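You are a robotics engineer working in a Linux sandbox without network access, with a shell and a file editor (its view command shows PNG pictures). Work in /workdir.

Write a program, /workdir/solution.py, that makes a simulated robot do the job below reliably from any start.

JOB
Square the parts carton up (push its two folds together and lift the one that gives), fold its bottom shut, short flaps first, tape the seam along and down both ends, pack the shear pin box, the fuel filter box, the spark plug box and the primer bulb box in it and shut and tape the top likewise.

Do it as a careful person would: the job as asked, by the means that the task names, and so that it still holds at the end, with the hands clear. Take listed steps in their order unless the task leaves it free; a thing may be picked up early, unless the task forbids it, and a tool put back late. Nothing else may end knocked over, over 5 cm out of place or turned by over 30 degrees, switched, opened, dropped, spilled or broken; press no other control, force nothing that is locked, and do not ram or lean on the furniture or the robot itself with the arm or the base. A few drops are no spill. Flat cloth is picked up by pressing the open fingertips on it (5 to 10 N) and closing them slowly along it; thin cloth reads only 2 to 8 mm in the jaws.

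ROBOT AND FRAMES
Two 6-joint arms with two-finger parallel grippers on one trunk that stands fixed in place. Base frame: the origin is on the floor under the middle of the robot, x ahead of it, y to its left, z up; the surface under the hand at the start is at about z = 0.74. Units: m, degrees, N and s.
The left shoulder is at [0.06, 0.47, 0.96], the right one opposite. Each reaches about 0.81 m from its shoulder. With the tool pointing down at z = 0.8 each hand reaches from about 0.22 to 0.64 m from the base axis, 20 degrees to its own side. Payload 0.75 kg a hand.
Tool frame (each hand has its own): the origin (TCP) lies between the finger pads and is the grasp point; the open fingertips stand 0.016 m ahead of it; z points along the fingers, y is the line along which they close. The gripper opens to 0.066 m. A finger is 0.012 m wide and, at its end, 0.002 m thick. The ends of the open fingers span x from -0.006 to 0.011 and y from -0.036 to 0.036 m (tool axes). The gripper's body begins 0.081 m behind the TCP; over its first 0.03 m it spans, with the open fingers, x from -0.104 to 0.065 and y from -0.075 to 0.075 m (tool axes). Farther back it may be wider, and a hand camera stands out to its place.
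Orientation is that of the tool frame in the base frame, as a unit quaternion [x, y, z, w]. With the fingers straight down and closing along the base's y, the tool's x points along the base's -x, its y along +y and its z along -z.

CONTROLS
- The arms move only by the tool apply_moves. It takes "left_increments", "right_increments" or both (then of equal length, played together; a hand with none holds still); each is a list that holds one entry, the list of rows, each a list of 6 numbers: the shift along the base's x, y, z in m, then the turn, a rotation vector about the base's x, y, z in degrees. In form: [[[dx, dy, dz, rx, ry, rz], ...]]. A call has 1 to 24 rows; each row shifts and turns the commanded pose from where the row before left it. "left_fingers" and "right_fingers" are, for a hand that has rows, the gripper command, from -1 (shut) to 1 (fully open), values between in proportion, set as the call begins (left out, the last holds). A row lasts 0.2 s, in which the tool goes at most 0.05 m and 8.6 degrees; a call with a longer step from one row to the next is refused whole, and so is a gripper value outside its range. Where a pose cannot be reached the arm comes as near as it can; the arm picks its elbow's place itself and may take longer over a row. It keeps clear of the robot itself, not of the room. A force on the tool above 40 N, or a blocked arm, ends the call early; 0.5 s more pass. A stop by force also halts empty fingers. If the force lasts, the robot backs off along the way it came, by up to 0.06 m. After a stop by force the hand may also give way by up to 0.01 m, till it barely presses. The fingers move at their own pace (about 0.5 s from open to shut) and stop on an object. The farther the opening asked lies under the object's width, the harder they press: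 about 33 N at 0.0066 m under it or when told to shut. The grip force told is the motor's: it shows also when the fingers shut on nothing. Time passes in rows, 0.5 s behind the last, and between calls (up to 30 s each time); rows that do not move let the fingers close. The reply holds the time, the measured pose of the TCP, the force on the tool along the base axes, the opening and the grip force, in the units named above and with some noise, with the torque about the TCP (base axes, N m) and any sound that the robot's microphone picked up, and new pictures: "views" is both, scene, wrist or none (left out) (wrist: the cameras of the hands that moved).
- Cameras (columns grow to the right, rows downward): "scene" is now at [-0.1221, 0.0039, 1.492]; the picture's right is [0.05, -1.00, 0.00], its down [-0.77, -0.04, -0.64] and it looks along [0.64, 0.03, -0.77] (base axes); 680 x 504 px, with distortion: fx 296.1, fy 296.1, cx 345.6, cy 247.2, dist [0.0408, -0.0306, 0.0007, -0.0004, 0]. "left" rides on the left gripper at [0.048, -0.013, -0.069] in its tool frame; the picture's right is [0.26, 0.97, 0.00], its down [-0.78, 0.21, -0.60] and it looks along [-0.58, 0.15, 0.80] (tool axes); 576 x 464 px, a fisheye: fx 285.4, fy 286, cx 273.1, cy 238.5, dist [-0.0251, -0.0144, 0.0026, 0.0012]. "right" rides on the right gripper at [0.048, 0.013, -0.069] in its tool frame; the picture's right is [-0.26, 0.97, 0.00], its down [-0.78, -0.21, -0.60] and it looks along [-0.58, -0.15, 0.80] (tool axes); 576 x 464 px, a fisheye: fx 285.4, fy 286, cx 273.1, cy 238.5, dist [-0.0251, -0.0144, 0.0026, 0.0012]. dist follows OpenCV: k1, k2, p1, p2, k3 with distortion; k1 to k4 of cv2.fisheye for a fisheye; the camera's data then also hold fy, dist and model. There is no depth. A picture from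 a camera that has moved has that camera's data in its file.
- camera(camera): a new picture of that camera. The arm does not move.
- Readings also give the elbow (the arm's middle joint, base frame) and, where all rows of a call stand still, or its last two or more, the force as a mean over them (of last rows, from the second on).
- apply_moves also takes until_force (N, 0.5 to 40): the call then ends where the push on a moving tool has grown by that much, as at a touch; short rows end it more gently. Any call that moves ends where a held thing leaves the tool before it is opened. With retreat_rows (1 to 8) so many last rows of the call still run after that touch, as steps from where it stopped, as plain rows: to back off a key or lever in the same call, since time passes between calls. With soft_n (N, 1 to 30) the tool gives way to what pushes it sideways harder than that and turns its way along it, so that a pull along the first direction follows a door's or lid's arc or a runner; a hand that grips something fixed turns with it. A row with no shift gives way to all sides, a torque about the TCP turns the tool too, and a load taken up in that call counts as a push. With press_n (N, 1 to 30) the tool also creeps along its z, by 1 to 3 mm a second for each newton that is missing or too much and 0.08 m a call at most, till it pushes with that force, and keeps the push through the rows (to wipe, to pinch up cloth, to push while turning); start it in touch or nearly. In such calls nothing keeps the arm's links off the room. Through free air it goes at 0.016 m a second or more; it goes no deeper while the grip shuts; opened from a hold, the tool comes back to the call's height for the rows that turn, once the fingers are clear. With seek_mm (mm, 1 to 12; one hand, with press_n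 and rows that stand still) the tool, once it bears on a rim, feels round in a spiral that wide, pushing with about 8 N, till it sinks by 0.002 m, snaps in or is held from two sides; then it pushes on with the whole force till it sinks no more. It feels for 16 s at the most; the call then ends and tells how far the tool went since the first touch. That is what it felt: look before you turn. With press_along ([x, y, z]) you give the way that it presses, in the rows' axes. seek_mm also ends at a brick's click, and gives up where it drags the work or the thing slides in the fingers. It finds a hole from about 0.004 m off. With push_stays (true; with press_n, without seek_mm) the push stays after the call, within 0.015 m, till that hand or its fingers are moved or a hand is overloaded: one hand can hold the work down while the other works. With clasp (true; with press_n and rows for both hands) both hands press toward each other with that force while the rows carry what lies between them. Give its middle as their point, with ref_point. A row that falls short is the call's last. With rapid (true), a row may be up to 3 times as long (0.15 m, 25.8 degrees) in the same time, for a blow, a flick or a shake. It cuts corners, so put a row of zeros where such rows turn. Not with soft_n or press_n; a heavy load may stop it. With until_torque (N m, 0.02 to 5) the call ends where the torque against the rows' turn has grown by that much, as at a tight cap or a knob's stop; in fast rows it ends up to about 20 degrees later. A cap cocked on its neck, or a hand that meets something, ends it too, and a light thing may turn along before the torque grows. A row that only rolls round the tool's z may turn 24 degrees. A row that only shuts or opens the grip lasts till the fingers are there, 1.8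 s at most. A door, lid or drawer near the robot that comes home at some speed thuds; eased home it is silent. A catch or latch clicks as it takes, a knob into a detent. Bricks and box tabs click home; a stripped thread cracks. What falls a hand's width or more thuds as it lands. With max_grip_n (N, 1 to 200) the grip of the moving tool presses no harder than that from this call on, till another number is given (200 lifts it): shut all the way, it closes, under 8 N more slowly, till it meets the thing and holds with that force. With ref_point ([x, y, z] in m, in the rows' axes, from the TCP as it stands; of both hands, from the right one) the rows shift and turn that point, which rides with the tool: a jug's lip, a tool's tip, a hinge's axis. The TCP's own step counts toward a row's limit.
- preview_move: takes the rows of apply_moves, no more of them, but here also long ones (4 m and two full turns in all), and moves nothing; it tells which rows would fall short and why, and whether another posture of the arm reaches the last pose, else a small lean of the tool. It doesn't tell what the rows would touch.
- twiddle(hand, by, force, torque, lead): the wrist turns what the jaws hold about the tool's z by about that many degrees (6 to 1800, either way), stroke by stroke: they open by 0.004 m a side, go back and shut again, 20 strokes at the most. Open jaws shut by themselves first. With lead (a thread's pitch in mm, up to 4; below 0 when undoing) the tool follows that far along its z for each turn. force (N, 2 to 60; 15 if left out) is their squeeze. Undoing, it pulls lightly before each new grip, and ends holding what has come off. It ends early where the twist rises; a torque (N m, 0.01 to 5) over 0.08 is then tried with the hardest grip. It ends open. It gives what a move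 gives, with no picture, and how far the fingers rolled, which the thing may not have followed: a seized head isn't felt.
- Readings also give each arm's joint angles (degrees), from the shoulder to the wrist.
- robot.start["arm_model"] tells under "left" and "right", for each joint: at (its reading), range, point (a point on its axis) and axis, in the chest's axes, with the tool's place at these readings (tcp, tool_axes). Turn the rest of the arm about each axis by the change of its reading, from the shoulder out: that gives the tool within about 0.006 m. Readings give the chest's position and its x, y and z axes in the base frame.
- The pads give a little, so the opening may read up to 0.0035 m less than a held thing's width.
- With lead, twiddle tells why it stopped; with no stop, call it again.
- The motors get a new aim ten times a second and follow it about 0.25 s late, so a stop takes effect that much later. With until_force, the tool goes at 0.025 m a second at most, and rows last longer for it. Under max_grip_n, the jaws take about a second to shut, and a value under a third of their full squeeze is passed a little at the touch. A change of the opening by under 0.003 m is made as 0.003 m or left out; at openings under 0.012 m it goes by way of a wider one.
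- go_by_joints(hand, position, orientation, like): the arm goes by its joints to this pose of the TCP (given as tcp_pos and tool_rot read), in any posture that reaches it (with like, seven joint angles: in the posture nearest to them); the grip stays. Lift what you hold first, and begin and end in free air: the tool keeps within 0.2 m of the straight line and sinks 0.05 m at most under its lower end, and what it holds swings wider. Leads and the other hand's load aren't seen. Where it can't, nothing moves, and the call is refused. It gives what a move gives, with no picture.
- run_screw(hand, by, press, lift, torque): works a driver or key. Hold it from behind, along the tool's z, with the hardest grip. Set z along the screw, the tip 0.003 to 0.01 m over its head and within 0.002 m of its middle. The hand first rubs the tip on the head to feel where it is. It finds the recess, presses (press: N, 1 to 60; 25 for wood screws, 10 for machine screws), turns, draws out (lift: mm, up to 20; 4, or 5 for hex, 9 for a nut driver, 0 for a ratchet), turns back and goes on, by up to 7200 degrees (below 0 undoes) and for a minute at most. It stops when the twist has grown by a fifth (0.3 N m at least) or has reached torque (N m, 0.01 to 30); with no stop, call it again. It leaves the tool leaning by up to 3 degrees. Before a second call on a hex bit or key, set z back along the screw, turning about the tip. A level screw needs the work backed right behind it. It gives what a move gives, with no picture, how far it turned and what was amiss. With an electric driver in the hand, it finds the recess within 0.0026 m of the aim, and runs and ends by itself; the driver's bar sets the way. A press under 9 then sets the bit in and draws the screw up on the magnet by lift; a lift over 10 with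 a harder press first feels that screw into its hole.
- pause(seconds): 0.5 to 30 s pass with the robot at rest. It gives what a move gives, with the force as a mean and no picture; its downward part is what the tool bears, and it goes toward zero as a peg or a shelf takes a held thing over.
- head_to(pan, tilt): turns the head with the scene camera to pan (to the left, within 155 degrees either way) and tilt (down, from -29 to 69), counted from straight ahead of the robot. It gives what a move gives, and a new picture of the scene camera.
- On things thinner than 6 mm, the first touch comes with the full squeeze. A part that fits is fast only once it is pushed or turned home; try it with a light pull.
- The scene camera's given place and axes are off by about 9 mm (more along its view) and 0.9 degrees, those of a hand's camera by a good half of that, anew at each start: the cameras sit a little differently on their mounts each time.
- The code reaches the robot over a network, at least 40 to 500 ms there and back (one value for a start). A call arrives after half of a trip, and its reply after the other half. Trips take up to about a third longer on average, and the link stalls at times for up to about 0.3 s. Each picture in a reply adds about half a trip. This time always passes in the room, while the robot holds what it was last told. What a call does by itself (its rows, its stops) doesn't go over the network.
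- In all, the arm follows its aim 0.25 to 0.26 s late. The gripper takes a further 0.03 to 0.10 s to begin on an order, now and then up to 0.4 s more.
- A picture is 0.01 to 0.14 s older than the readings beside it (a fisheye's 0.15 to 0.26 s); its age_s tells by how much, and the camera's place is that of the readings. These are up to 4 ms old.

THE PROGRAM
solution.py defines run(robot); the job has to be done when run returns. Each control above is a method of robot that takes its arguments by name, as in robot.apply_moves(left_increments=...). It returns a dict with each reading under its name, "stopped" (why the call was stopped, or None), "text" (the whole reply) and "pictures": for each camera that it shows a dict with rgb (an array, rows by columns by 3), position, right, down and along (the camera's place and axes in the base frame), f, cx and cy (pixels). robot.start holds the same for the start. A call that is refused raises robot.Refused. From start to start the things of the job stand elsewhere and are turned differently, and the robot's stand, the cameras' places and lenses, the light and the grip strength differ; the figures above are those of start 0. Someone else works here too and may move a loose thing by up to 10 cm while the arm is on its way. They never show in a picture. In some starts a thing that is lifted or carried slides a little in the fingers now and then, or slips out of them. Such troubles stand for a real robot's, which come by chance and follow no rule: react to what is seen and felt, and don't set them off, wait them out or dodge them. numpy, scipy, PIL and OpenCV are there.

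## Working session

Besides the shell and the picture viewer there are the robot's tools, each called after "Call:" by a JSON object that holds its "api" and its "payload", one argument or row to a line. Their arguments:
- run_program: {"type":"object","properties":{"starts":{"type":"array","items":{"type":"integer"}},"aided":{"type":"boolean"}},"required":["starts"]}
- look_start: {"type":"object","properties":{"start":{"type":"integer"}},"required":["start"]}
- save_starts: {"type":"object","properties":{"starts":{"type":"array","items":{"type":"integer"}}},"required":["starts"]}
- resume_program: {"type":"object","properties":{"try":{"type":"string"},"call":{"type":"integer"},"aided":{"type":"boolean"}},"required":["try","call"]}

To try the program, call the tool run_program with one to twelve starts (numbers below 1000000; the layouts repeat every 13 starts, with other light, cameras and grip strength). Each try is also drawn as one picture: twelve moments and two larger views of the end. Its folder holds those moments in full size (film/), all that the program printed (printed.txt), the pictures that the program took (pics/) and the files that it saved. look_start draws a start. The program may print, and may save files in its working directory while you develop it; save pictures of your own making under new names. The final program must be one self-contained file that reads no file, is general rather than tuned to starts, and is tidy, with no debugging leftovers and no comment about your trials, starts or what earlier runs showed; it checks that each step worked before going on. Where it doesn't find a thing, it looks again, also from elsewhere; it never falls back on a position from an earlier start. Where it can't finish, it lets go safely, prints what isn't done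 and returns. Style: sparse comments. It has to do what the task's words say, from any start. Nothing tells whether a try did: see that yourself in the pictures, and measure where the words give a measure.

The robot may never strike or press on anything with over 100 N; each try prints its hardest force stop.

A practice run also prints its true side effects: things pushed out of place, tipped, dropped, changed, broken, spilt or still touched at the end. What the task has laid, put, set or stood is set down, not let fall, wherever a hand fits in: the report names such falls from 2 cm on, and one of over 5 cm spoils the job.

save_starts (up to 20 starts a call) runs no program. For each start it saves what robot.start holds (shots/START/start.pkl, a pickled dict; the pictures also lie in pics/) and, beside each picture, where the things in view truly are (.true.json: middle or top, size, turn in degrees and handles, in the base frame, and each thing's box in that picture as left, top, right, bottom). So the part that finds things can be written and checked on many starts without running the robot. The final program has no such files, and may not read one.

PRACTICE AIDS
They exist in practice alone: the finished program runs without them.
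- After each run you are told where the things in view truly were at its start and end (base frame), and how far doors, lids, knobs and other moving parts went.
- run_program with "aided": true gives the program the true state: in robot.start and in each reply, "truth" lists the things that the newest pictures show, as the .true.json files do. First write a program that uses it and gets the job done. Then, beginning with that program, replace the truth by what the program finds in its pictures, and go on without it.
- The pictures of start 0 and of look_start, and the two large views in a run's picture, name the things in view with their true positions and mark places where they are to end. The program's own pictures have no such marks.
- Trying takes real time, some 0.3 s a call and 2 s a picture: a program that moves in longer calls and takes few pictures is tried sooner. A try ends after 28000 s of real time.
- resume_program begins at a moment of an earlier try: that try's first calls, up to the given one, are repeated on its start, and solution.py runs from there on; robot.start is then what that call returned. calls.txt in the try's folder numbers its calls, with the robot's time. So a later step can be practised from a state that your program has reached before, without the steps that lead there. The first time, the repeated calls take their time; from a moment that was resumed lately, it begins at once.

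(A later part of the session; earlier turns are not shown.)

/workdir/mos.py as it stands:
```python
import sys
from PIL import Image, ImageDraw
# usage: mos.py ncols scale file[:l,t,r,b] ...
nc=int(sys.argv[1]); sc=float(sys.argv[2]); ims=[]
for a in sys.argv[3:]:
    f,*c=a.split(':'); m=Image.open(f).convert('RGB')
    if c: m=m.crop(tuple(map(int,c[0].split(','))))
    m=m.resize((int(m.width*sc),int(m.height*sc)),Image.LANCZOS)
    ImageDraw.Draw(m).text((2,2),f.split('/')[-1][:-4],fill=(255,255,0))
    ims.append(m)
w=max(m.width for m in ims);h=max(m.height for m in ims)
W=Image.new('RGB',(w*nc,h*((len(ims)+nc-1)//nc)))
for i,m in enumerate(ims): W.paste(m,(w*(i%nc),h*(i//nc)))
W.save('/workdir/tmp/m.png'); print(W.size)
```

View /workdir/tmp/m.png

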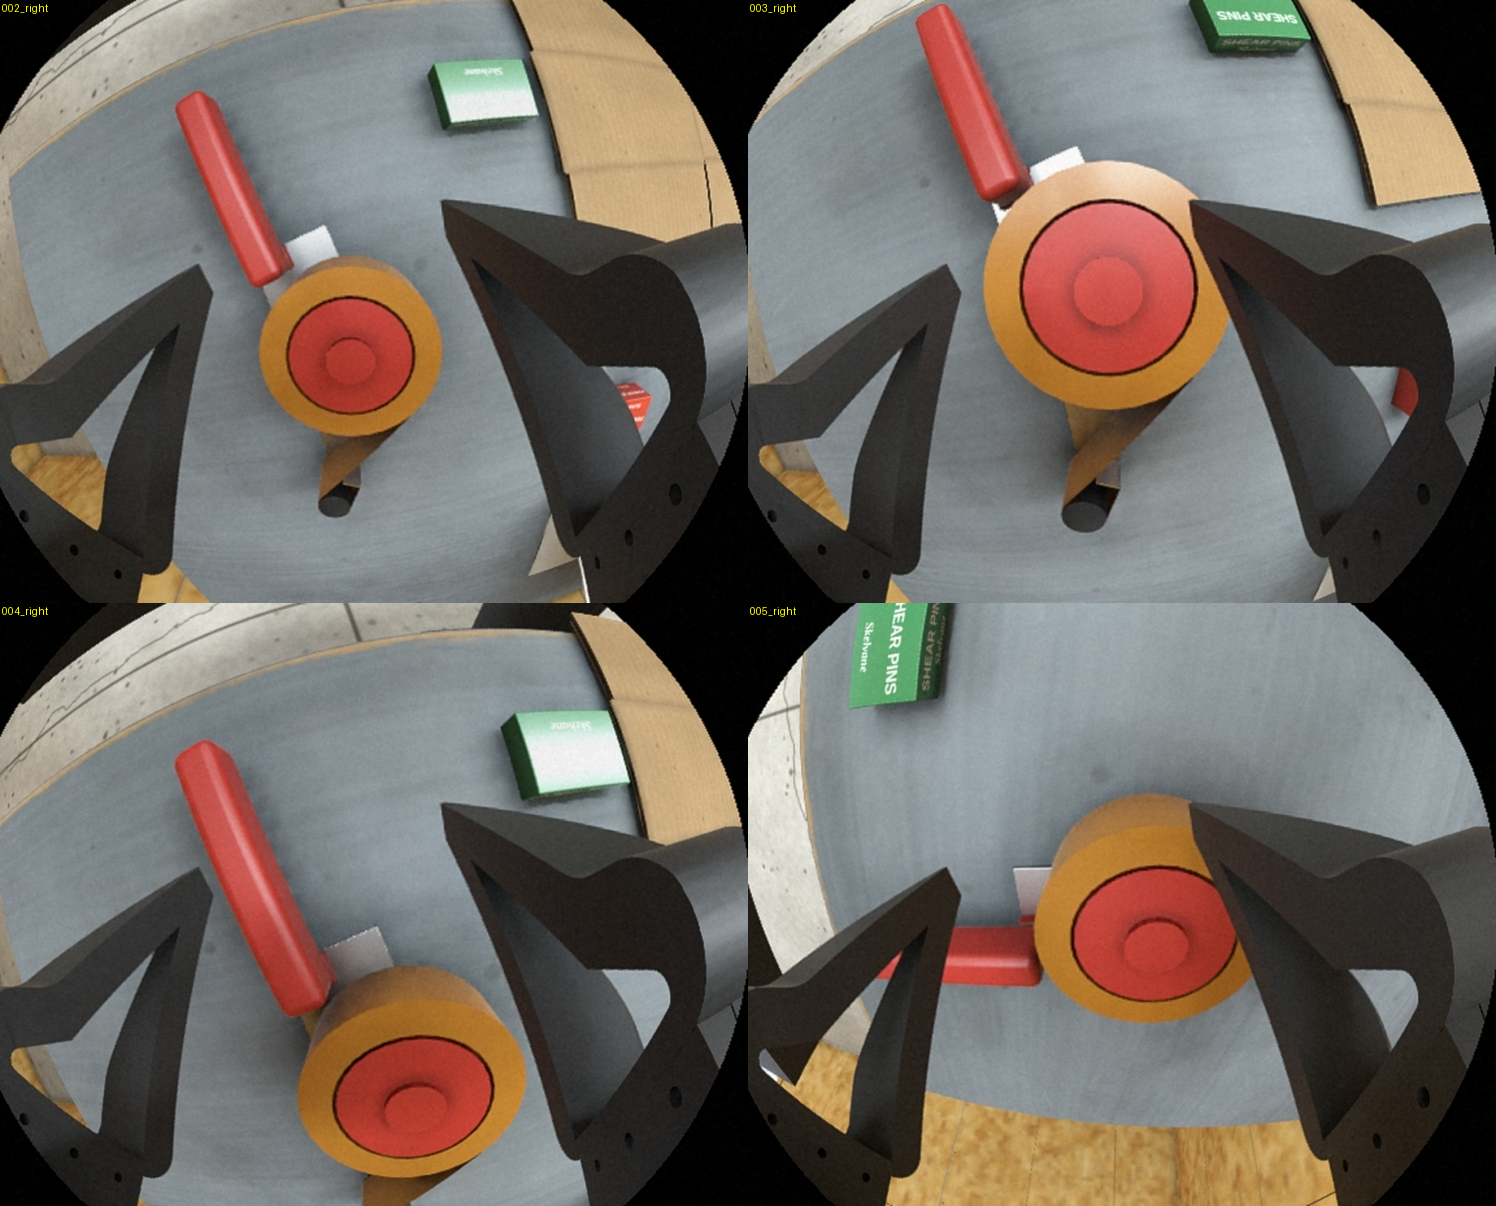

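```bash
mkdir -p /workdir/dev; cd /workdir/dev; cat > kin.py <<'EOF'
import numpy as np, cv2
from scipy.spatial.transform import Rotation as Ro
np.set_printoptions(precision=4, suppress=True, linewidth=160)
A = lambda *v: np.array(v, float)
X, Y, Z = np.eye(3)
def unit(v): v=np.asarray(v,float); return v/np.linalg.norm(v)
def rot(axis, deg): return Ro.from_rotvec(unit(axis)*np.radians(deg)).as_matrix()
def rotvec(R): return np.degrees(Ro.from_matrix(R).as_rotvec())
def rvm(v): return Ro.from_rotvec(np.radians(v)).as_matrix()
def frame(z, x=None, y=None):
    z=unit(z)
    if y is not None:
        y=unit(y-z*np.dot(y,z)); return np.column_stack([np.cross(y,z),y,z])
    x=unit(x-z*np.dot(x,z)); return np.column_stack([x,np.cross(z,x),z])
DOWN=frame(-Z,x=-X)
SIDE={'left':1,'right':-1}
L1=np.hypot(.3,.06); A1=np.degrees(np.arctan2(.06,.3)); L2=.3; L3=.1997
T0=frame(X,x=-Z)
LIM=np.array([[-175,175],[-104,70],[2,178],[-175,175],[-105,126],[-175,175.]])
def shoulder(h): return A(.06,.47*SIDE[h],.96)
def fk(h,q,all=False):
    s=SIDE[h]; q=list(q)
    if len(q)==7: del q[2]
    R=rot(Z,-s*q[0]); S=shoulder(h)
    E=S+R@rot(Y,q[1]+A1)@Z*L1
    R3=R@rot(Y,q[1]+q[2]-90); W=E+R3@X*L2
    R6=R3@rot(X,-s*q[3])@rot(Y,q[4])@rot(X,-s*q[5])@T0
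    p=W+R6[:,2]*L3
    return (p,R6,E,W) if all else (p,R6)
def ik(h,p,R,flip=False):
    s=SIDE[h]; W=np.asarray(p)-R[:,2]*L3-shoulder(h)
    r=np.hypot(W[0],W[1]); d=np.linalg.norm(W)
    if d>L1+L2-1e-4 or d<0.02: return None
    q1=-s*np.degrees(np.arctan2(W[1],W[0]))
    a=np.degrees(np.arctan2(r,W[2])-np.arccos((L1*L1+d*d-L2*L2)/(2*L1*d)))
    e=180-np.degrees(np.arccos((L1*L1+L2*L2-d*d)/(2*L1*L2)))
    q2=a-A1; q3=e+A1
    M=(rot(Z,-s*q1)@rot(Y,q2+q3-90)).T@R@T0.T
    b=np.degrees(np.arccos(np.clip(M[0,0],-1,1)))
    r1=np.degrees(np.arctan2(M[1,0],-M[2,0])); r2=np.degrees(np.arctan2(M[0,1],M[0,2]))
    if flip: b=-b; r1=(r1+360)%360-180; r2=(r2+360)%360-180
    return A(q1,q2,q3,-s*r1,b,-s*r2)
def reach(h,p,R): return np.linalg.norm(np.asarray(p)-R[:,2]*L3-shoulder(h))
class Cam:
    def __init__(s,d):
        s.p=np.array(d['position'],float); s.R=np.column_stack([d['right'],d['down'],d['along']]).astype(float)
        s.K=np.array([[d['f'],0,d['cx']],[0,d.get('fy',d['f']),d['cy']],[0,0,1.]]); s.D=np.array(d['dist'],float)
        s.fish=d['model']=='fisheye'; s.rgb=d.get('rgb')
    def proj(s,P):
        P=np.asarray(P,float); c=(P.reshape(-1,3)-s.p)@s.R
        if s.fish:
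            r=np.hypot(c[:,0],c[:,1])+1e-12; t=np.arctan2(r,c[:,2]); t2=t*t
            td=t*(1+t2*(s.D[0]+t2*(s.D[1]+t2*(s.D[2]+t2*s.D[3]))))
            u=c[:,:2]*(td/r)[:,None]*[s.K[0,0],s.K[1,1]]+s.K[:2,2]
        else:
            u=cv2.projectPoints(c,np.zeros(3),np.zeros(3),s.K,s.D)[0][:,0]
        return u.reshape(P.shape[:-1]+(2,))
    def ray(s,uv):
        uv=np.asarray(uv,float); u=uv.reshape(-1,2)
        if s.fish:
            m=(u-s.K[:2,2])/[s.K[0,0],s.K[1,1]]; td=np.hypot(*m.T)+1e-12; t=td.copy()
            for _ in range(8):
                t2=t*t; t=td/(1+t2*(s.D[0]+t2*(s.D[1]+t2*(s.D[2]+t2*s.D[3]))))
            c=np.column_stack([m*(np.sin(t)/td)[:,None],np.cos(t)])
        else:
            m=cv2.undistortPoints(u[:,None],s.K,s.D)[:,0]; c=np.column_stack([m,np.ones(len(m))]); c/=np.linalg.norm(c,axis=1)[:,None]
        return (c@s.R.T).reshape(uv.shape[:-1]+(3,))
    def onz(s,uv,z):
        r=s.ray(uv); return s.p+r*((z-s.p[2])/r[...,2])[...,None]
def loadcam(path):
    import json
    from PIL import Image
    d=json.load(open(path.replace('.png','')+'.json')); d['rgb']=np.array(Image.open(path.replace('.png','')+'.png').convert('RGB')); return Cam(d)
def tri(cams,uvs):
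    M=np.zeros((3,3));b=np.zeros(3)
    for c,u in zip(cams,uvs):
        r=c.ray(u); P=np.eye(3)-np.outer(r,r); M+=P; b+=P@c.p
    x=np.linalg.solve(M,b); return x,[np.linalg.norm(c.proj(x)-u).round(1) for c,u in zip(cams,uvs)]
def ortho(c,z,x0,x1,y0,y1,res=.001):
    xs=np.arange(x1,x0,-res); ys=np.arange(y1,y0,-res)
    P=np.stack(np.broadcast_arrays(xs[:,None],ys[None,:],z),-1); u=c.proj(P).astype(np.float32)
    return cv2.remap(c.rgb,u[...,0],u[...,1],cv2.INTER_CUBIC)
EOF
cat > bot.py <<'EOF'
import json, time, pickle
from kin import *
HANDS=('left','right')
class Bot:
    def __init__(s,robot):
        s.robot=robot; s.r=robot.start; s.n=0; s.truth={}; s.log=[]
        s.cmd={h:s.pose(h) for h in HANDS}; s.take(s.r)
    def take(s,r):
        s.r=r
        if 'truth' in r:
            T=r['truth']; T=T['things'] if isinstance(T,dict) else T
            s.fresh={t['name']:t for t in T}; s.truth.update(s.fresh)
        s.log.append({k:v for k,v in r.items() if k not in('pictures',)})
        return r
    def pose(s,h): return np.array(s.r[h+'_tcp_pos']),Ro.from_quat(s.r[h+'_tool_rot']).as_matrix()
    def show(s,tag='',hands=HANDS):
        r=s.r; out=f"[{s.n}] {tag} t={r['t']}"
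        for h in hands:
            p,R=s.pose(h); c,Rc=s.cmd[h]
            out+=f"\n   {h[0]} p={p.round(4)} e={((p-c)*1e3).round(1)} er={rotvec(R@Rc.T).round(1)} F={r[h+'_force']} w={r[h+'_gripper_width']}/{r[h+'_gripper_force']} q={np.round(r[h+'_joint angles']).astype(int)}"
        if r['stopped']: out+='\n   STOP '+str(r['stopped'])
        extra=[l for l in r['text'].split('\n') if not l.startswith(('t:','left_','right_','chest','head','left joints','right joints','pictures'))]
        if extra: out+='\n   '+' | '.join(extra)
        print(out)
    def path(s,paths,fingers={},views='none',step=.03,turn=6,hold=0,tag='',**kw):
        """paths: hand -> list of (p,R), equal lengths"""
        hs=list(paths); rows={h:[] for h in hs}; cur={h:s.cmd[h] for h in hs}
        for i in range(len(paths[hs[0]])):
            d={h:(np.array(paths[h][i][0])-cur[h][0],rotvec(paths[h][i][1]@cur[h][1].T)) for h in hs}
            n=int(max(1,*[np.ceil(max(np.linalg.norm(d[h][0])/step,np.linalg.norm(d[h][1])/turn)-1e-6) for h in hs]))
            for h in hs:
                rows[h]+=[list(d[h][0]/n)+list(d[h][1]/n)]*n; cur[h]=(np.array(paths[h][i][0],float),paths[h][i][1])
        for h in hs: rows[h]+=[[0]*6]*hold
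        N=len(rows[hs[0]])
        for a in range(0,N,24):
            k={h+'_increments':[rows[h][a:a+24]] for h in hs}
            k.update({h+'_fingers':v for h,v in fingers.items()})
            s.take(s.robot.apply_moves(**k,**kw,views=views if a+24>=N else 'none')); s.n+=1
            if s.r['stopped']: break
        for h in hs: s.cmd[h]=cur[h]
        s.show(tag,hs)
        if s.r['stopped']:
            for h in hs: s.cmd[h]=s.pose(h)
        return s.r
    def go(s,h,p=None,R=None,f=None,**kw):
        p=s.cmd[h][0] if p is None else p; R=s.cmd[h][1] if R is None else R
        return s.path({h:[(p,R)]},fingers={} if f is None else {h:f},**kw)
    def by(s,h,d,**kw): return s.go(h,s.cmd[h][0]+np.array(d),**kw)
    def both(s,l,r,**kw): return s.path({'left':[l],'right':[r]},**kw)
    def joints(s,h,p,R,**kw):
        s.take(s.robot.go_by_joints(hand=h,position=list(map(float,p)),orientation=list(Ro.from_matrix(R).as_quat()),**kw)); s.n+=1
        s.cmd[h]=(np.array(p,float),R); s.show('joints',[h])
    def cam(s,c):
        r=s.robot.camera(camera=c); s.n+=1
        if 'left_tcp_pos' in r: s.take(r)
        elif 'truth' in r:
            s.fresh={t['name']:t for t in r['truth']}; s.truth.update(s.fresh)
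        return Cam(r['pictures'][c])
    def carton(s):
        for n,t in s.fresh.items():
            if 'carton' in n or 'gun' in n: print('     ',n.replace('parts carton','').strip(),t.get('centre',t.get('top')),t.get('now',''),t.get('yaw',''),t.get('tilt',''))
    def save(s): pickle.dump((s.log,s.cmd),open('log.pkl','wb'))
CAMP={'left':A(.048,-.013,-.069),'right':A(.048,.013,-.069)}
CAMR={'left':frame(A(-.58,.15,.8),x=A(.26,.97,0)),'right':frame(A(-.58,-.15,.8),x=A(-.26,.97,0))}
def lookpose(h,target,R,dist,dirn=A(-.35,0,.93)):
    return np.array(target)-R@(CAMP[h]+unit(dirn)*dist)
EOF
python3 -c "
from kin import *
import pickle
for s in (0,3,6):
  d=pickle.load(open(f'../shots/{s}/start.pkl','rb'))
  for h in SIDE:
    p,R=fk(h,d[h+'_joint angles']); Rq=Ro.from_quat(d[h+'_tool_rot']).as_matrix(); print(p-d[h+'_tcp_pos'],rotvec(R@Rq.T),ik(h,p,R))
print(fk('right',[56.5, 30.3, 0.0, 68.3, -31.7, 64.0, 65.8])[0],Ro.from_matrix(fk('right',[56.5, 30.3, 0.0, 68.3, -31.7, 64.0, 65.8])[1]).as_quat(), ik('right',*fk('right',[56.5, 30.3, 0.0, 68.3, -31.7, 64.0, 65.8])))
"
cd ..; cat > solution.py <<'EOF'
import sys; sys.path.insert(0,'/workdir/dev')
from bot import *
def run(robot):
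    b=Bot(robot)
    b.go('left',A(.25,.35,1.05),DOWN)
    g=A(.445,-.406,.769); u=rot(Z,10)@X; v=rot(Z,10)@Y
    tip=g+u*.14+v*.03
    b.go('right',A(.45,-.38,.95),DOWN)
    for R in (rot(Y,20)@DOWN, rot(Z,60)@rot(Y,15)@DOWN, rot(Z,0)@rot(X,40)@rot(Y,10)@DOWN, rot(X,-35)@rot(Y,10)@DOWN):
        p=lookpose('right',tip,R,.14); print(ik('right',p,R))
        b.go('right',p,R,hold=2,views='wrist')
    b.go('right',A(.45,-.38,1.0),DOWN)
    R=rot(Z,25)@rot(Y,-30)@DOWN
    b.go('right',A(.56,-.15,.95),R,views='wrist')
    R=rot(Z,-25)@rot(Y,-30)@DOWN
    b.go('right',A(.45,-.38,1.0),DOWN)
    b.go('left',A(.58,.07,.95),R,views='wrist')
    r=robot.head_to(pan=0,tilt=40); print(r['text'])
    b.go('left',A(.25,.35,1.05),DOWN,views='scene')
    print(robot.camera(camera='scene').keys())
    b.save()
EOF
```

```text
[-0.     -0.0008 -0.0001] [-0.064   0.043  -0.0995] [51.3 13.8 77.1 -0.  89.9 51.2]
[0.0003 0.0006 0.0001] [-0.0169  0.1372 -0.0151] [52.4 19.3 75.9  0.  85.4 52.3]
[0.0004 0.0001 0.0003] [-0.0858  0.0197  0.0151] [32.2 13.2 86.2  0.  81.3 32.1]
[ 0.0004  0.0004 -0.0003] [-0.0215  0.1414  0.0992] [ 62.5  32.6  40.2  -0.  108.   62.4]
[ 0.0004 -0.     -0.0006] [0.0604 0.0721 0.0082] [16.1  2.  91.9 -0.1 86.8 16. ]
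[-0.0002 -0.0001  0.    ] [0.0012 0.0516 0.015 ] [-24.7   6.3 107.1  -0.   68.8 -24.6]
[ 0.4497 -0.0522  0.9798] [-0.0039  0.9544  0.0016  0.2986] [ 56.5  30.3  68.3 -31.7  64.   65.8]
```

Call:
{"api": "run_program", "payload": {
  "starts": [0],
  "aided": true
}}

```text
start 0: the program ran to its end; ended at 34 s after 13 calls; force stops 0; side effects: none; picture: runs/005_start0/film.png
truly, at the start (base frame, m): shear pin box middle [0.334, -0.263, 0.752], turned -90.0 degrees; parts carton inside top [0.304, 0.028, 0.813], turned -89.0 degrees; fuel filter box middle [0.548, 0.179, 0.758], turned 134.0 degrees; spark plug box middle [0.325, 0.206, 0.753], turned 172.0 degrees; primer bulb box middle [0.612, -0.16, 0.756], turned -104.0 degrees; parts carton back wall middle [0.348, -0.111, 0.751], turned to 178.0 degrees (shut 90.0, open 0.0); parts carton back bottom flap middle [0.264, -0.112, 0.751], turned to 0.0 degrees (shut 90.0, open 0.0); parts carton back top flap middle [0.431, -0.11, 0.751], turned to 0.0 degrees (shut 90.0, open 0.0); parts carton left wall middle [0.346, 0.059, 0.748], turned to 2.0 degrees (shut 90.0, open 0.0); parts carton left bottom flap middle [0.266, 0.058, 0.748], turned to 0.0 degrees (shut 90.0, open 0.0); parts carton front bottom flap middle [0.262, 0.028, 0.742], turned to 0.0 degrees (shut 90.0, open 0.0); parts carton front top flap middle [0.43, 0.03, 0.742], turned to 0.0 degrees (shut 90.0, open 0.0); parts carton left top flap middle [0.426, 0.06, 0.748], turned to 0.0 degrees (shut 90.0, open 0.0); red tape gun middle [0.445, -0.406, 0.769], turned 10.0 degrees
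truly, at the end (base frame, m): shear pin box middle [0.334, -0.263, 0.752], turned -90.0 degrees; parts carton inside top [0.304, 0.028, 0.813], turned -89.0 degrees; fuel filter box middle [0.548, 0.179, 0.758], turned 134.0 degrees; spark plug box middle [0.325, 0.206, 0.753], turned 172.0 degrees; primer bulb box middle [0.612, -0.16, 0.756], turned -104.0 degrees; red tape gun middle [0.429, -0.407, 0.769], turned 4.0 degrees; parts carton right top flap middle [0.428, -0.14, 0.744], turned to -0.0 degrees (shut 90.0, open 0.0); parts carton right wall middle [0.348, -0.142, 0.744], turned to 2.0 degrees (shut 90.0, open 0.0); parts carton back top flap middle [0.431, -0.11, 0.751], turned to 0.0 degrees (shut 90.0, open 0.0); parts carton back wall middle [0.348, -0.111, 0.751], turned to 178.0 degrees (shut 90.0, open 0.0); parts carton right bottom flap middle [0.268, -0.142, 0.744], turned to -0.0 degrees (shut 90.0, open 0.0); parts carton back bottom flap middle [0.264, -0.112, 0.751], turned to 0.0 degrees (shut 90.0, open 0.0); parts carton left bottom flap middle [0.266, 0.058, 0.748], turned to 0.0 degrees (shut 90.0, open 0.0); parts carton left wall middle [0.346, 0.059, 0.748], turned to 2.0 degrees (shut 90.0, open 0.0); parts carton front bottom flap middle [0.262, 0.028, 0.742], turned to 0.0 degrees (shut 90.0, open 0.0)
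truly, parts that move: parts carton back wall turns from 90 (shut) to 0 (open) degrees: 178 at the start, 178 to 178 on the way, 178 at the end; parts carton back bottom flap turns from 90 (shut) to 0 (open) degrees: 0 at the start, 0 to 0 on the way, 0 at the end; parts carton back top flap turns from 90 (shut) to 0 (open) degrees: 0 at the start, 0 to 0 on the way, 0 at the end; parts carton left wall turns from 90 (shut) to 0 (open) degrees: 2 at the start, 2 to 2 on the way, 2 at the end; parts carton left bottom flap turns from 90 (shut) to 0 (open) degrees: 0 at the start, 0 to 0 on the way, 0 at the end; parts carton front bottom flap turns from 90 (shut) to 0 (open) degrees: 0 at the start, 0 to 0 on the way, 0 at the end; parts carton front top flap turns from 90 (shut) to 0 (open) degrees: 0 at the start, 0 to 0 on the way, 0 at the end; parts carton left top flap turns from 90 (shut) to 0 (open) degrees: 0 at the start, 0 to 0 on the way, 0 at the end
 -0.3799  0.9548] e=[-4.4  0.1  4.8] er=[0.5 0.3 0.1] F=[-5.0, -1.1, 1.6] w=0.066/0.1 q=[13 10  0 98  0 73 12]
None
[3]  t=7.0
   r p=[ 0.5875 -0.3661  0.8333] e=[-10.1  -1.    5.6] er=[ 0.6 -0.8 -0.3] F=[-10.6, -1.3, 0.5] w=0.066/0.0 q=[ 10  70   0  17   4 112  11]
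   right hand out of reach, approached as far as the arm can: row 7 (row 7: joint 2 at its end (1 is at the shoulder); short by 0.009 m and 1.0 degrees)
[ 16.7249  59.7171  37.4287 -10.2427  93.8312 -42.9767]
[4]  t=10.3
   r p=[ 0.5819 -0.3484  0.8161] e=[-14.4  -2.6 -13.2] er=[ 1.2  3.  -0.5] F=[7.3, 0.1, -3.4] w=0.066/0.3 q=[ 16  59   0  42  -8  93 -43]
[ -5.887   57.8487  53.7808  37.7977  86.7237 -18.0881]
[5]  t=14.1
   r p=[ 0.5758 -0.3989  0.8067] e=[-11.3   2.6  -0.9] er=[ 1.4  1.  -1. ] F=[14.2, 0.1, 0.7] w=0.0654/0.0 q=[ -6  56   0  59  39  85 -19]
None
[6]  t=17.8
   r p=[ 0.5766 -0.3296  0.8335] e=[-10.5  -2.    6.8] er=[ 1.2 -0.6  0.6] F=[-11.8, -5.8, 1.7] w=0.066/0.0 q=[ 24  71   0  20 -28 111  22]
[7]  t=20.1
   r p=[ 0.4465 -0.3794  0.9995] e=[-3.5  0.6 -0.5] er=[0.  0.5 0.1] F=[9.2, 2.7, 2.2] w=0.066/0.1 q=[13  8  0 91  0 81 13]
[8]  t=22.5
   r p=[ 0.5495 -0.1543  0.954 ] e=[-10.5  -4.3   4. ] er=[ 0.7  0.6 -0. ] F=[-9.7, -6.8, -0.9] w=0.066/0.1 q=[34 28  0 76 -5 47 12]
[9]  t=25.2
   r p=[ 0.4461 -0.3774  1.0001] e=[-3.9  2.6  0.1] er=[0.3 0.1 0.2] F=[9.6, 3.3, 1.0] w=0.066/0.0 q=[13  8  0 91  0 81 13]
[10]  t=28.9
   l p=[0.5772 0.0713 0.9477] e=[-2.8  1.3 -2.3] er=[-0.3  1.  -0.2] F=[-13.8, 12.3, -3.2] w=0.066/0.0 q=[40 46  0 44 -7 61 16]
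t: 30.2
left_tcp_pos: [0.5773, 0.0711, 0.947]
left_tool_rot: [0.21, 0.945, -0.061, 0.245]
left_force: [-12.6, 10.3, -1.3]
left_wrist_torque: [0.06, 0.12, 0.03]
left_gripper_width: 0.066
left_gripper_force: 0.1
left_joint angles: [39.6, 46.2, 0.0, 44.4, -7.2, 61.0, 16.2]
left_elbow: [0.259, 0.3061, 1.125]
right_tcp_pos: [0.445, -0.3784, 1.0006]
right_tool_rot: [-0.001, 1.0, 0.003, -0.002]
right_force: [5.1, 2.3, -0.7]
right_wrist_torque: [-0.04, -0.24, 0.06]
right_gripper_width: 0.066
right_gripper_force: 0.0
right_joint angles: [13.1, 7.9, 0.0, 91.5, 0.5, 80.8, 13.0]
right_elbow: [0.158, -0.447, 1.249]
chest position: [-0.0001, -0.0001, 0.9599]
chest axes: [[1.0, 0.0, 0.0], [0.0, 1.0, 0.0], [0.0, 0.0, 1.0]]
head pan, tilt: [-0.1, 40.1]
[11]  t=33.9
   l p=[0.254  0.3478 1.0551] e=[ 4.  -2.2  5.1] er=[-0.7 -0.3 -0.5] F=[4.0, -3.8, 2.4] w=0.066/0.0 q=[ 32 -25   0 115   0  89  31]
dict_keys(['stopped', 'text', 'taken', 'truth', 'pictures'])
```

```bash
cd /workdir/runs/005_start0/pics; ls *.png | tr '\n' ' '; python3 ../../../mos.py 2 1.3 $(ls *right.png | sed -n 2,5p)
```

```text
000_left.png 000_right.png 000_scene.png 003_right.png 005_right.png 006_right.png 008_right.png 011_right.png 014_left.png 015_scene.png 016_scene.png 017_scene.png (1496, 1206)
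```

View /workdir/tmp/m.png

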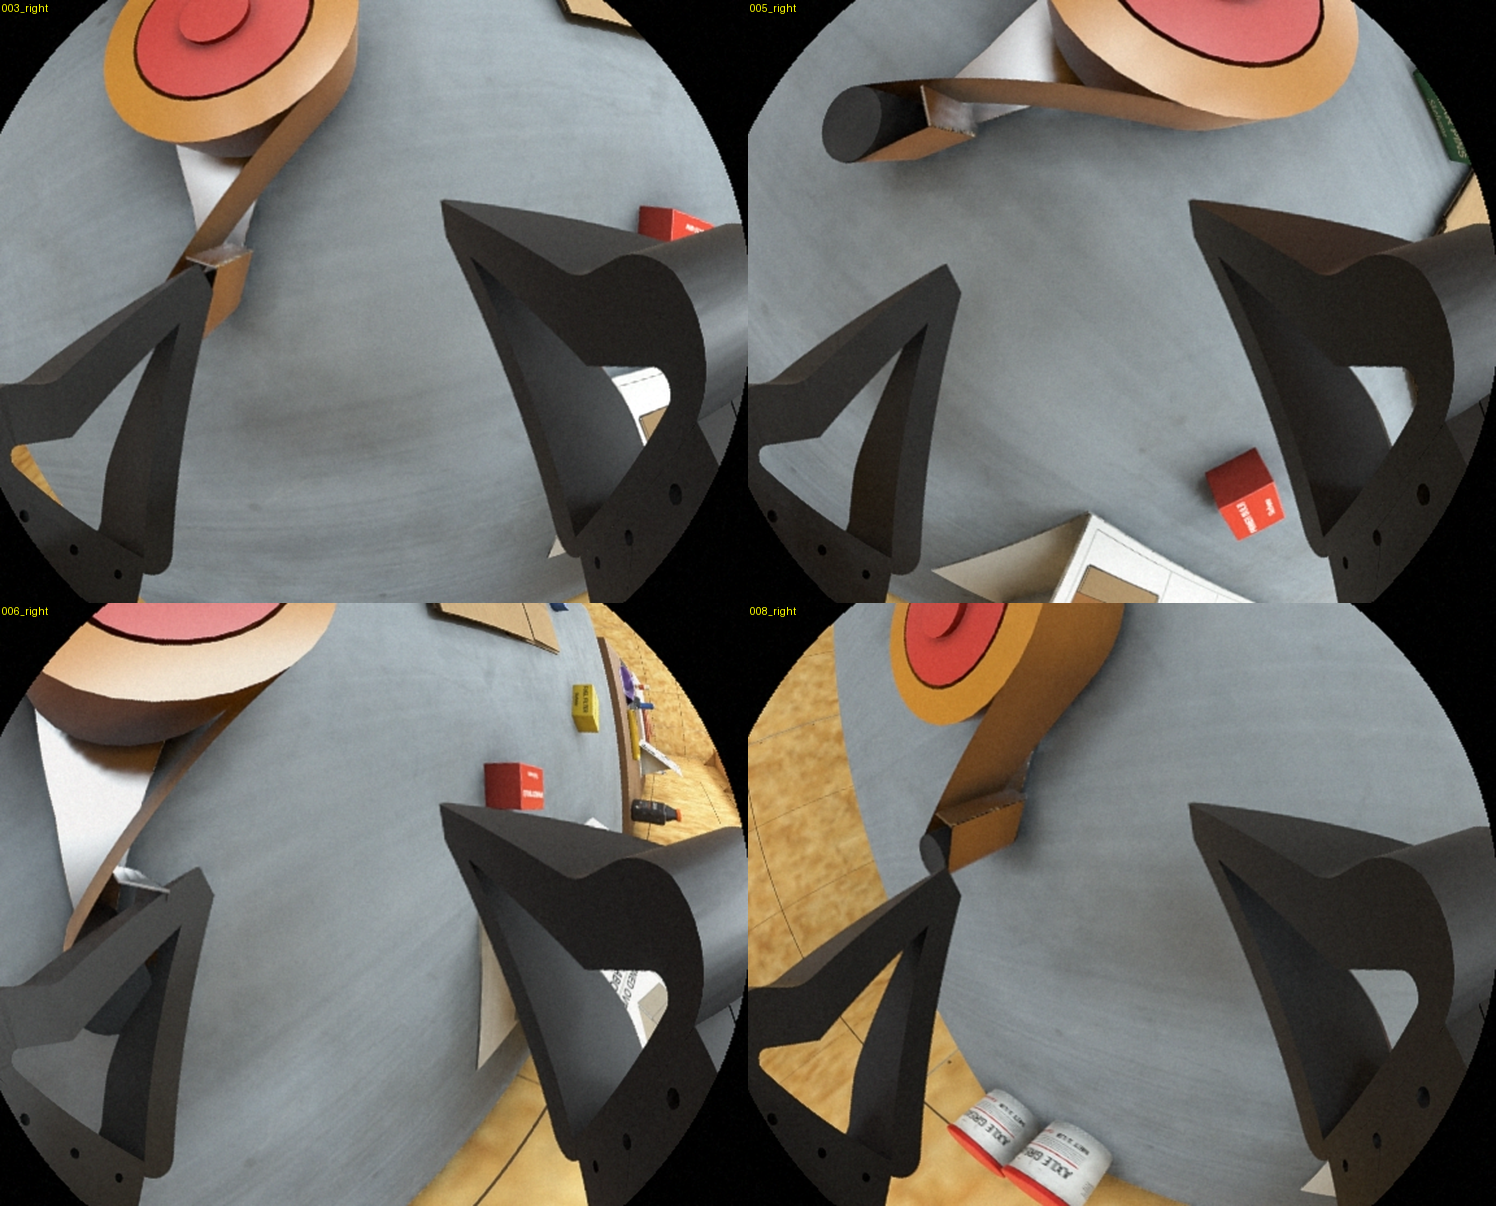

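```bash
cd /workdir; python3 - <<'EOF'
import sys; sys.path.insert(0,'dev')
from kin import *
from PIL import Image
def pin(c,d,up,f,w,h):
    R=frame(d,y=-up); xs,ys=np.meshgrid(np.arange(w)-w/2,np.arange(h)-h/2)
    P=c.p+np.stack([xs/f,ys/f,np.ones_like(xs)],-1)@R.T; u=c.proj(P).astype(np.float32)
    return cv2.remap(c.rgb,u[...,0],u[...,1],cv2.INTER_CUBIC)
a=[]
for n in ('011_right','014_left'):
    c=loadcam('runs/005_start0/pics/'+n); a.append(pin(c,A(.76,-.02,.86)-c.p,Z,520,800,560))
Image.fromarray(np.hstack(a)).save('tmp/a.png')
a=[]
for n,z in (('runs/004_start0/pics/002_right',.795),('runs/004_start0/pics/003_right',.795),('runs/005_start0/pics/005_right',.795),('runs/004_start0/pics/004_right',.785)):
    c=loadcam(n); o=ortho(c,z,.28,.64,-.50,-.32,.0005).copy()
    for x in np.arange(.3,.64,.02): cv2.line(o,(0,int((.64-x)/.0005)),(12,int((.64-x)/.0005)),(255,255,0)); cv2.putText(o,'%.2f'%x,(14,int((.64-x)/.0005)+4),0,.35,(255,255,0))
    for y in np.arange(-.48,-.32,.02): cv2.line(o,(int((-.32-y)/.0005),0),(int((-.32-y)/.0005),12),(255,255,0)); cv2.putText(o,'%d'%round(y*100),(int((-.32-y)/.0005)-14,24),0,.35,(255,255,0))
    a.append(o)
Image.fromarray(np.hstack(a)).save('tmp/b.png')
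EOF
```

```text
(no output)
```

View /workdir/tmp/a.png

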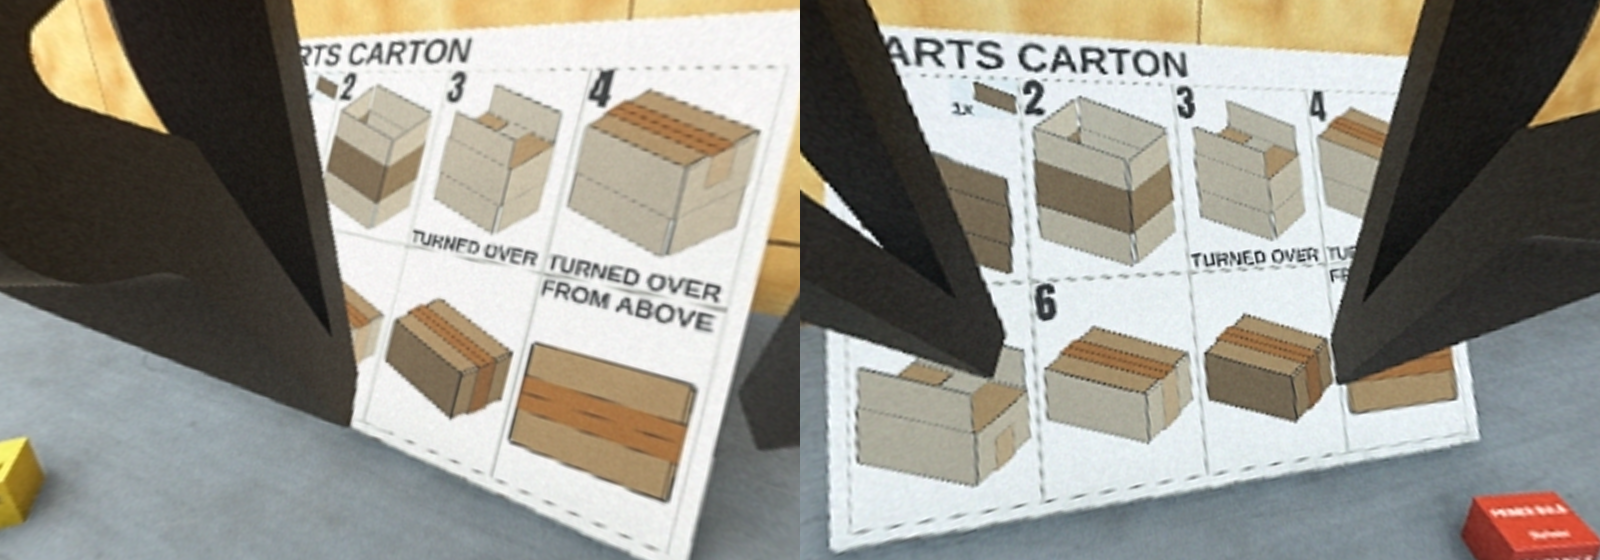

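View /workdir/tmp/b.png

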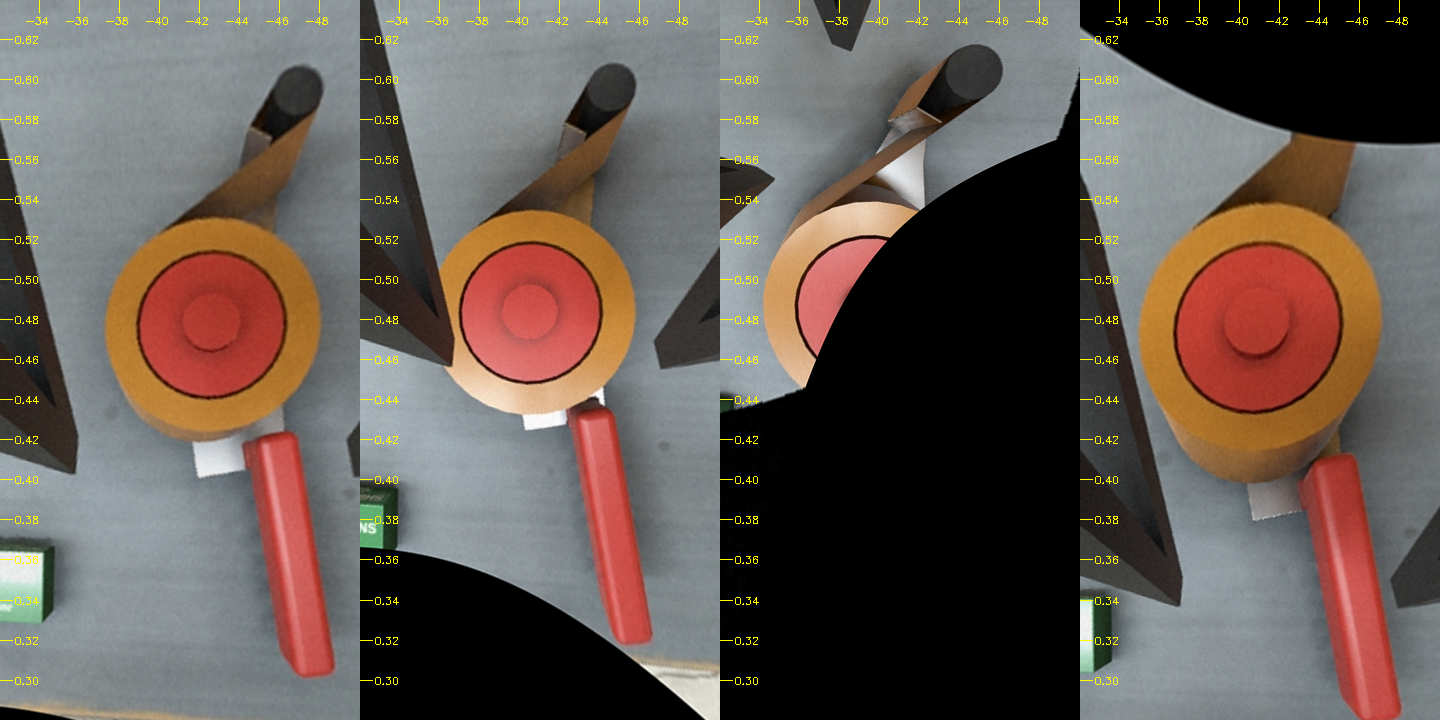

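```bash
cd /workdir; python3 - <<'EOF'
import re
s=open('dev/bot.py').read()
s=s.replace("HANDS=('left','right')","HANDS=('left','right')\nimport builtins\ndef print(*a,**k):\n    with open('out.txt','a') as f: builtins.print(*a,**k,file=f)\n")
open('dev/bot.py','w').write(s)
EOF
cat > dev/exp_cal.py <<'EOF'
from bot import *
def run(robot):
    b=Bot(robot); rng=np.random.default_rng(1); shots=[]
    def shot(h):
        b.take(robot.pause(seconds=.5)); r=robot.camera(camera=h); shots.append((h,{k:v for k,v in b.r.items() if k!='pictures'},r['pictures'][h]))
    b.both((A(.25,.42,1.05),DOWN),(A(.25,-.42,1.05),DOWN))
    for h in HANDS:
        s=SIDE[h]; n=0
        while n<26:
            p=A(rng.uniform(.28,.52),s*rng.uniform(-.1,.35),rng.uniform(.92,1.08))
            R=rot(Z,-s*rng.uniform(0,100))@rot(Y,-rng.uniform(-10,50 if n<18 else 90))@DOWN@rot(Z,rng.uniform(-70,70)+(0 if n<13 else s*100))
            q=ik(h,p,R)
            if q is None or (q<LIM[:,0]+8).any() or (q>LIM[:,1]-8).any() or q[4]<15 or q[2]<25 or abs(q[3])>100: continue
            if (R@CAMR[h][:,2])[2]>-.55 or (R@CAMR[h][:,2])[0]<-.5 or (p-R[:,2]*.1)[2]<1.0: continue
            q0=ik(h,*b.cmd[h]); N=int(np.abs(q-q0).max()/5)+1
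            P=[fk(h,q0+(q-q0)*t) for t in np.linspace(0,1,N+1)[1:]]
            if min(a[0][2] for a in P)<.9 or max(a[0][0] for a in P)>.56: continue
            b.path({h:P},step=.05,turn=8.5,hold=2); shot(h); n+=1
        q=ik(h,A(.25,.42*s,1.05),DOWN); q0=ik(h,*b.cmd[h]); N=int(np.abs(q-q0).max()/5)+1
        b.path({h:[fk(h,q0+(q-q0)*t) for t in np.linspace(0,1,N+1)[1:]]},step=.05,turn=8.5)
    sc=robot.camera(camera='scene')['pictures']['scene']
    pickle.dump((shots,sc,b.truth,robot.start['arm_model']),open('shots.pkl','wb'))
EOF
cat > solution.py <<'EOF'
import sys; sys.path.insert(0,'/workdir/dev')
from exp_cal import run
EOF
```

```text
(no output)
```

Call:
{"api": "run_program", "payload": {
  "starts": [0,13],
  "aided": true
}}

```text
start 0: the program ran to its end; ended at 320 s after 172 calls; force stops 0; side effects: none; picture: runs/006_start0/film.png
truly, at the start (base frame, m): shear pin box middle [0.334, -0.263, 0.752], turned -90.0 degrees; parts carton inside top [0.304, 0.028, 0.813], turned -89.0 degrees; fuel filter box middle [0.548, 0.179, 0.758], turned 134.0 degrees; spark plug box middle [0.325, 0.206, 0.753], turned 172.0 degrees; primer bulb box middle [0.612, -0.16, 0.756], turned -104.0 degrees; parts carton back wall middle [0.348, -0.111, 0.751], turned to 178.0 degrees (shut 90.0, open 0.0); parts carton back bottom flap middle [0.264, -0.112, 0.751], turned to 0.0 degrees (shut 90.0, open 0.0); parts carton back top flap middle [0.431, -0.11, 0.751], turned to 0.0 degrees (shut 90.0, open 0.0); parts carton left wall middle [0.346, 0.059, 0.748], turned to 2.0 degrees (shut 90.0, open 0.0); parts carton left bottom flap middle [0.266, 0.058, 0.748], turned to 0.0 degrees (shut 90.0, open 0.0); parts carton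 front bottom flap middle [0.262, 0.028, 0.742], turned to 0.0 degrees (shut 90.0, open 0.0); parts carton front top flap middle [0.43, 0.03, 0.742], turned to 0.0 degrees (shut 90.0, open 0.0); parts carton left top flap middle [0.426, 0.06, 0.748], turned to 0.0 degrees (shut 90.0, open 0.0); red tape gun middle [0.445, -0.406, 0.769], turned 10.0 degrees
truly, at the end (base frame, m): parts carton middle [0.346, 0.029, 0.742], turned -89.0 degrees; shear pin box middle [0.334, -0.263, 0.752], turned -90.0 degrees; parts carton inside top [0.304, 0.028, 0.813], turned -89.0 degrees; fuel filter box middle [0.548, 0.179, 0.758], turned 134.0 degrees; spark plug box middle [0.325, 0.206, 0.753], turned 172.0 degrees; primer bulb box middle [0.612, -0.16, 0.756], turned -104.0 degrees; red tape gun middle [0.445, -0.406, 0.769], turned 10.0 degrees; parts carton right bottom flap middle [0.268, -0.142, 0.744], turned to -0.0 degrees (shut 90.0, open 0.0); parts carton right wall middle [0.348, -0.142, 0.744], turned to 2.0 degrees (shut 90.0, open 0.0); parts carton back bottom flap middle [0.264, -0.112, 0.751], turned to 0.0 degrees (shut 90.0, open 0.0); parts carton back wall middle [0.348, -0.111, 0.751], turned to 178.0 degrees (shut 90.0, open 0.0)
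truly, parts that move: parts carton back wall turns from 90 (shut) to 0 (open) degrees: 178 at the start, 178 to 178 on the way, 178 at the end; parts carton back bottom flap turns from 90 (shut) to 0 (open) degrees: 0 at the start, 0 to 0 on the way, 0 at the end; parts carton back top flap turns from 90 (shut) to 0 (open) degrees: 0 at the start, 0 to 0 on the way, 0 at the end; parts carton left wall turns from 90 (shut) to 0 (open) degrees: 2 at the start, 2 to 2 on the way, 2 at the end; parts carton left bottom flap turns from 90 (shut) to 0 (open) degrees: 0 at the start, 0 to 0 on the way, 0 at the end; parts carton front bottom flap turns from 90 (shut) to 0 (open) degrees: 0 at the start, 0 to 0 on the way, 0 at the end; parts carton front top flap turns from 90 (shut) to 0 (open) degrees: 0 at the start, 0 to 0 on the way, 0 at the end; parts carton left top flap turns from 90 (shut) to 0 (open) degrees: 0 at the start, 0 to 0 on the way, 0 at the end

start 13: the program ran to its end; ended at 352 s after 172 calls; force stops 0; side effects: none; picture: runs/006_start13/film.png
truly, at the start (base frame, m): shear pin box middle [0.334, -0.263, 0.752], turned -90.0 degrees; parts carton inside top [0.304, 0.028, 0.813], turned -89.0 degrees; fuel filter box middle [0.548, 0.179, 0.758], turned 134.0 degrees; spark plug box middle [0.325, 0.206, 0.753], turned 172.0 degrees; primer bulb box middle [0.612, -0.16, 0.756], turned -104.0 degrees; parts carton back wall middle [0.348, -0.111, 0.751], turned to 178.0 degrees (shut 90.0, open 0.0); parts carton back top flap middle [0.431, -0.11, 0.751], turned to 0.0 degrees (shut 90.0, open 0.0); parts carton back bottom flap middle [0.264, -0.112, 0.751], turned to 0.0 degrees (shut 90.0, open 0.0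); parts carton left wall middle [0.346, 0.059, 0.748], turned to 2.0 degrees (shut 90.0, open 0.0); parts carton left bottom flap middle [0.266, 0.058, 0.748], turned to 0.0 degrees (shut 90.0, open 0.0); parts carton left top flap middle [0.426, 0.06, 0.748], turned to 0.0 degrees (shut 90.0, open 0.0); parts carton front bottom flap middle [0.262, 0.028, 0.742], turned to 0.0 degrees (shut 90.0, open 0.0); parts carton front top flap middle [0.43, 0.03, 0.742], turned to 0.0 degrees (shut 90.0, open 0.0); red tape gun middle [0.445, -0.406, 0.769], turned 10.0 degrees
truly, at the end (base frame, m): parts carton middle [0.346, 0.029, 0.742], turned -89.0 degrees; shear pin box middle [0.334, -0.263, 0.752], turned -90.0 degrees; parts carton inside top [0.304, 0.028, 0.813], turned -89.0 degrees; fuel filter box middle [0.548, 0.179, 0.758], turned 134.0 degrees; spark plug box middle [0.325, 0.206, 0.753], turned 172.0 degrees; primer bulb box middle [0.612, -0.16, 0.756], turned -104.0 degrees; red tape gun middle [0.445, -0.406, 0.769], turned 10.0 degrees; parts carton right bottom flap middle [0.268, -0.142, 0.744], turned to -0.0 degrees (shut 90.0, open 0.0); parts carton right wall middle [0.348, -0.142, 0.744], turned to 2.0 degrees (shut 90.0, open 0.0); parts carton back bottom flap middle [0.264, -0.112, 0.751], turned to 0.0 degrees (shut 90.0, open 0.0); parts carton back wall middle [0.348, -0.111, 0.751], turned to 178.0 degrees (shut 90.0, open 0.0)
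truly, parts that move: parts carton back wall turns from 90 (shut) to 0 (open) degrees: 178 at the start, 178 to 178 on the way, 178 at the end; parts carton back top flap turns from 90 (shut) to 0 (open) degrees: 0 at the start, 0 to 0 on the way, 0 at the end; parts carton back bottom flap turns from 90 (shut) to 0 (open) degrees: 0 at the start, 0 to 0 on the way, 0 at the end; parts carton left wall turns from 90 (shut) to 0 (open) degrees: 2 at the start, 2 to 2 on the way, 2 at the end; parts carton left bottom flap turns from 90 (shut) to 0 (open) degrees: 0 at the start, 0 to 0 on the way, 0 at the end; parts carton left top flap turns from 90 (shut) to 0 (open) degrees: 0 at the start, 0 to 0 on the way, 0 at the end; parts carton front bottom flap turns from 90 (shut) to 0 (open) degrees: 0 at the start, 0 to 0 on the way, 0 at the end; parts carton front top flap turns from 90 (shut) to 0 (open) degrees: 0 at the start, 0 to 0 on the way, 0 at the end
```

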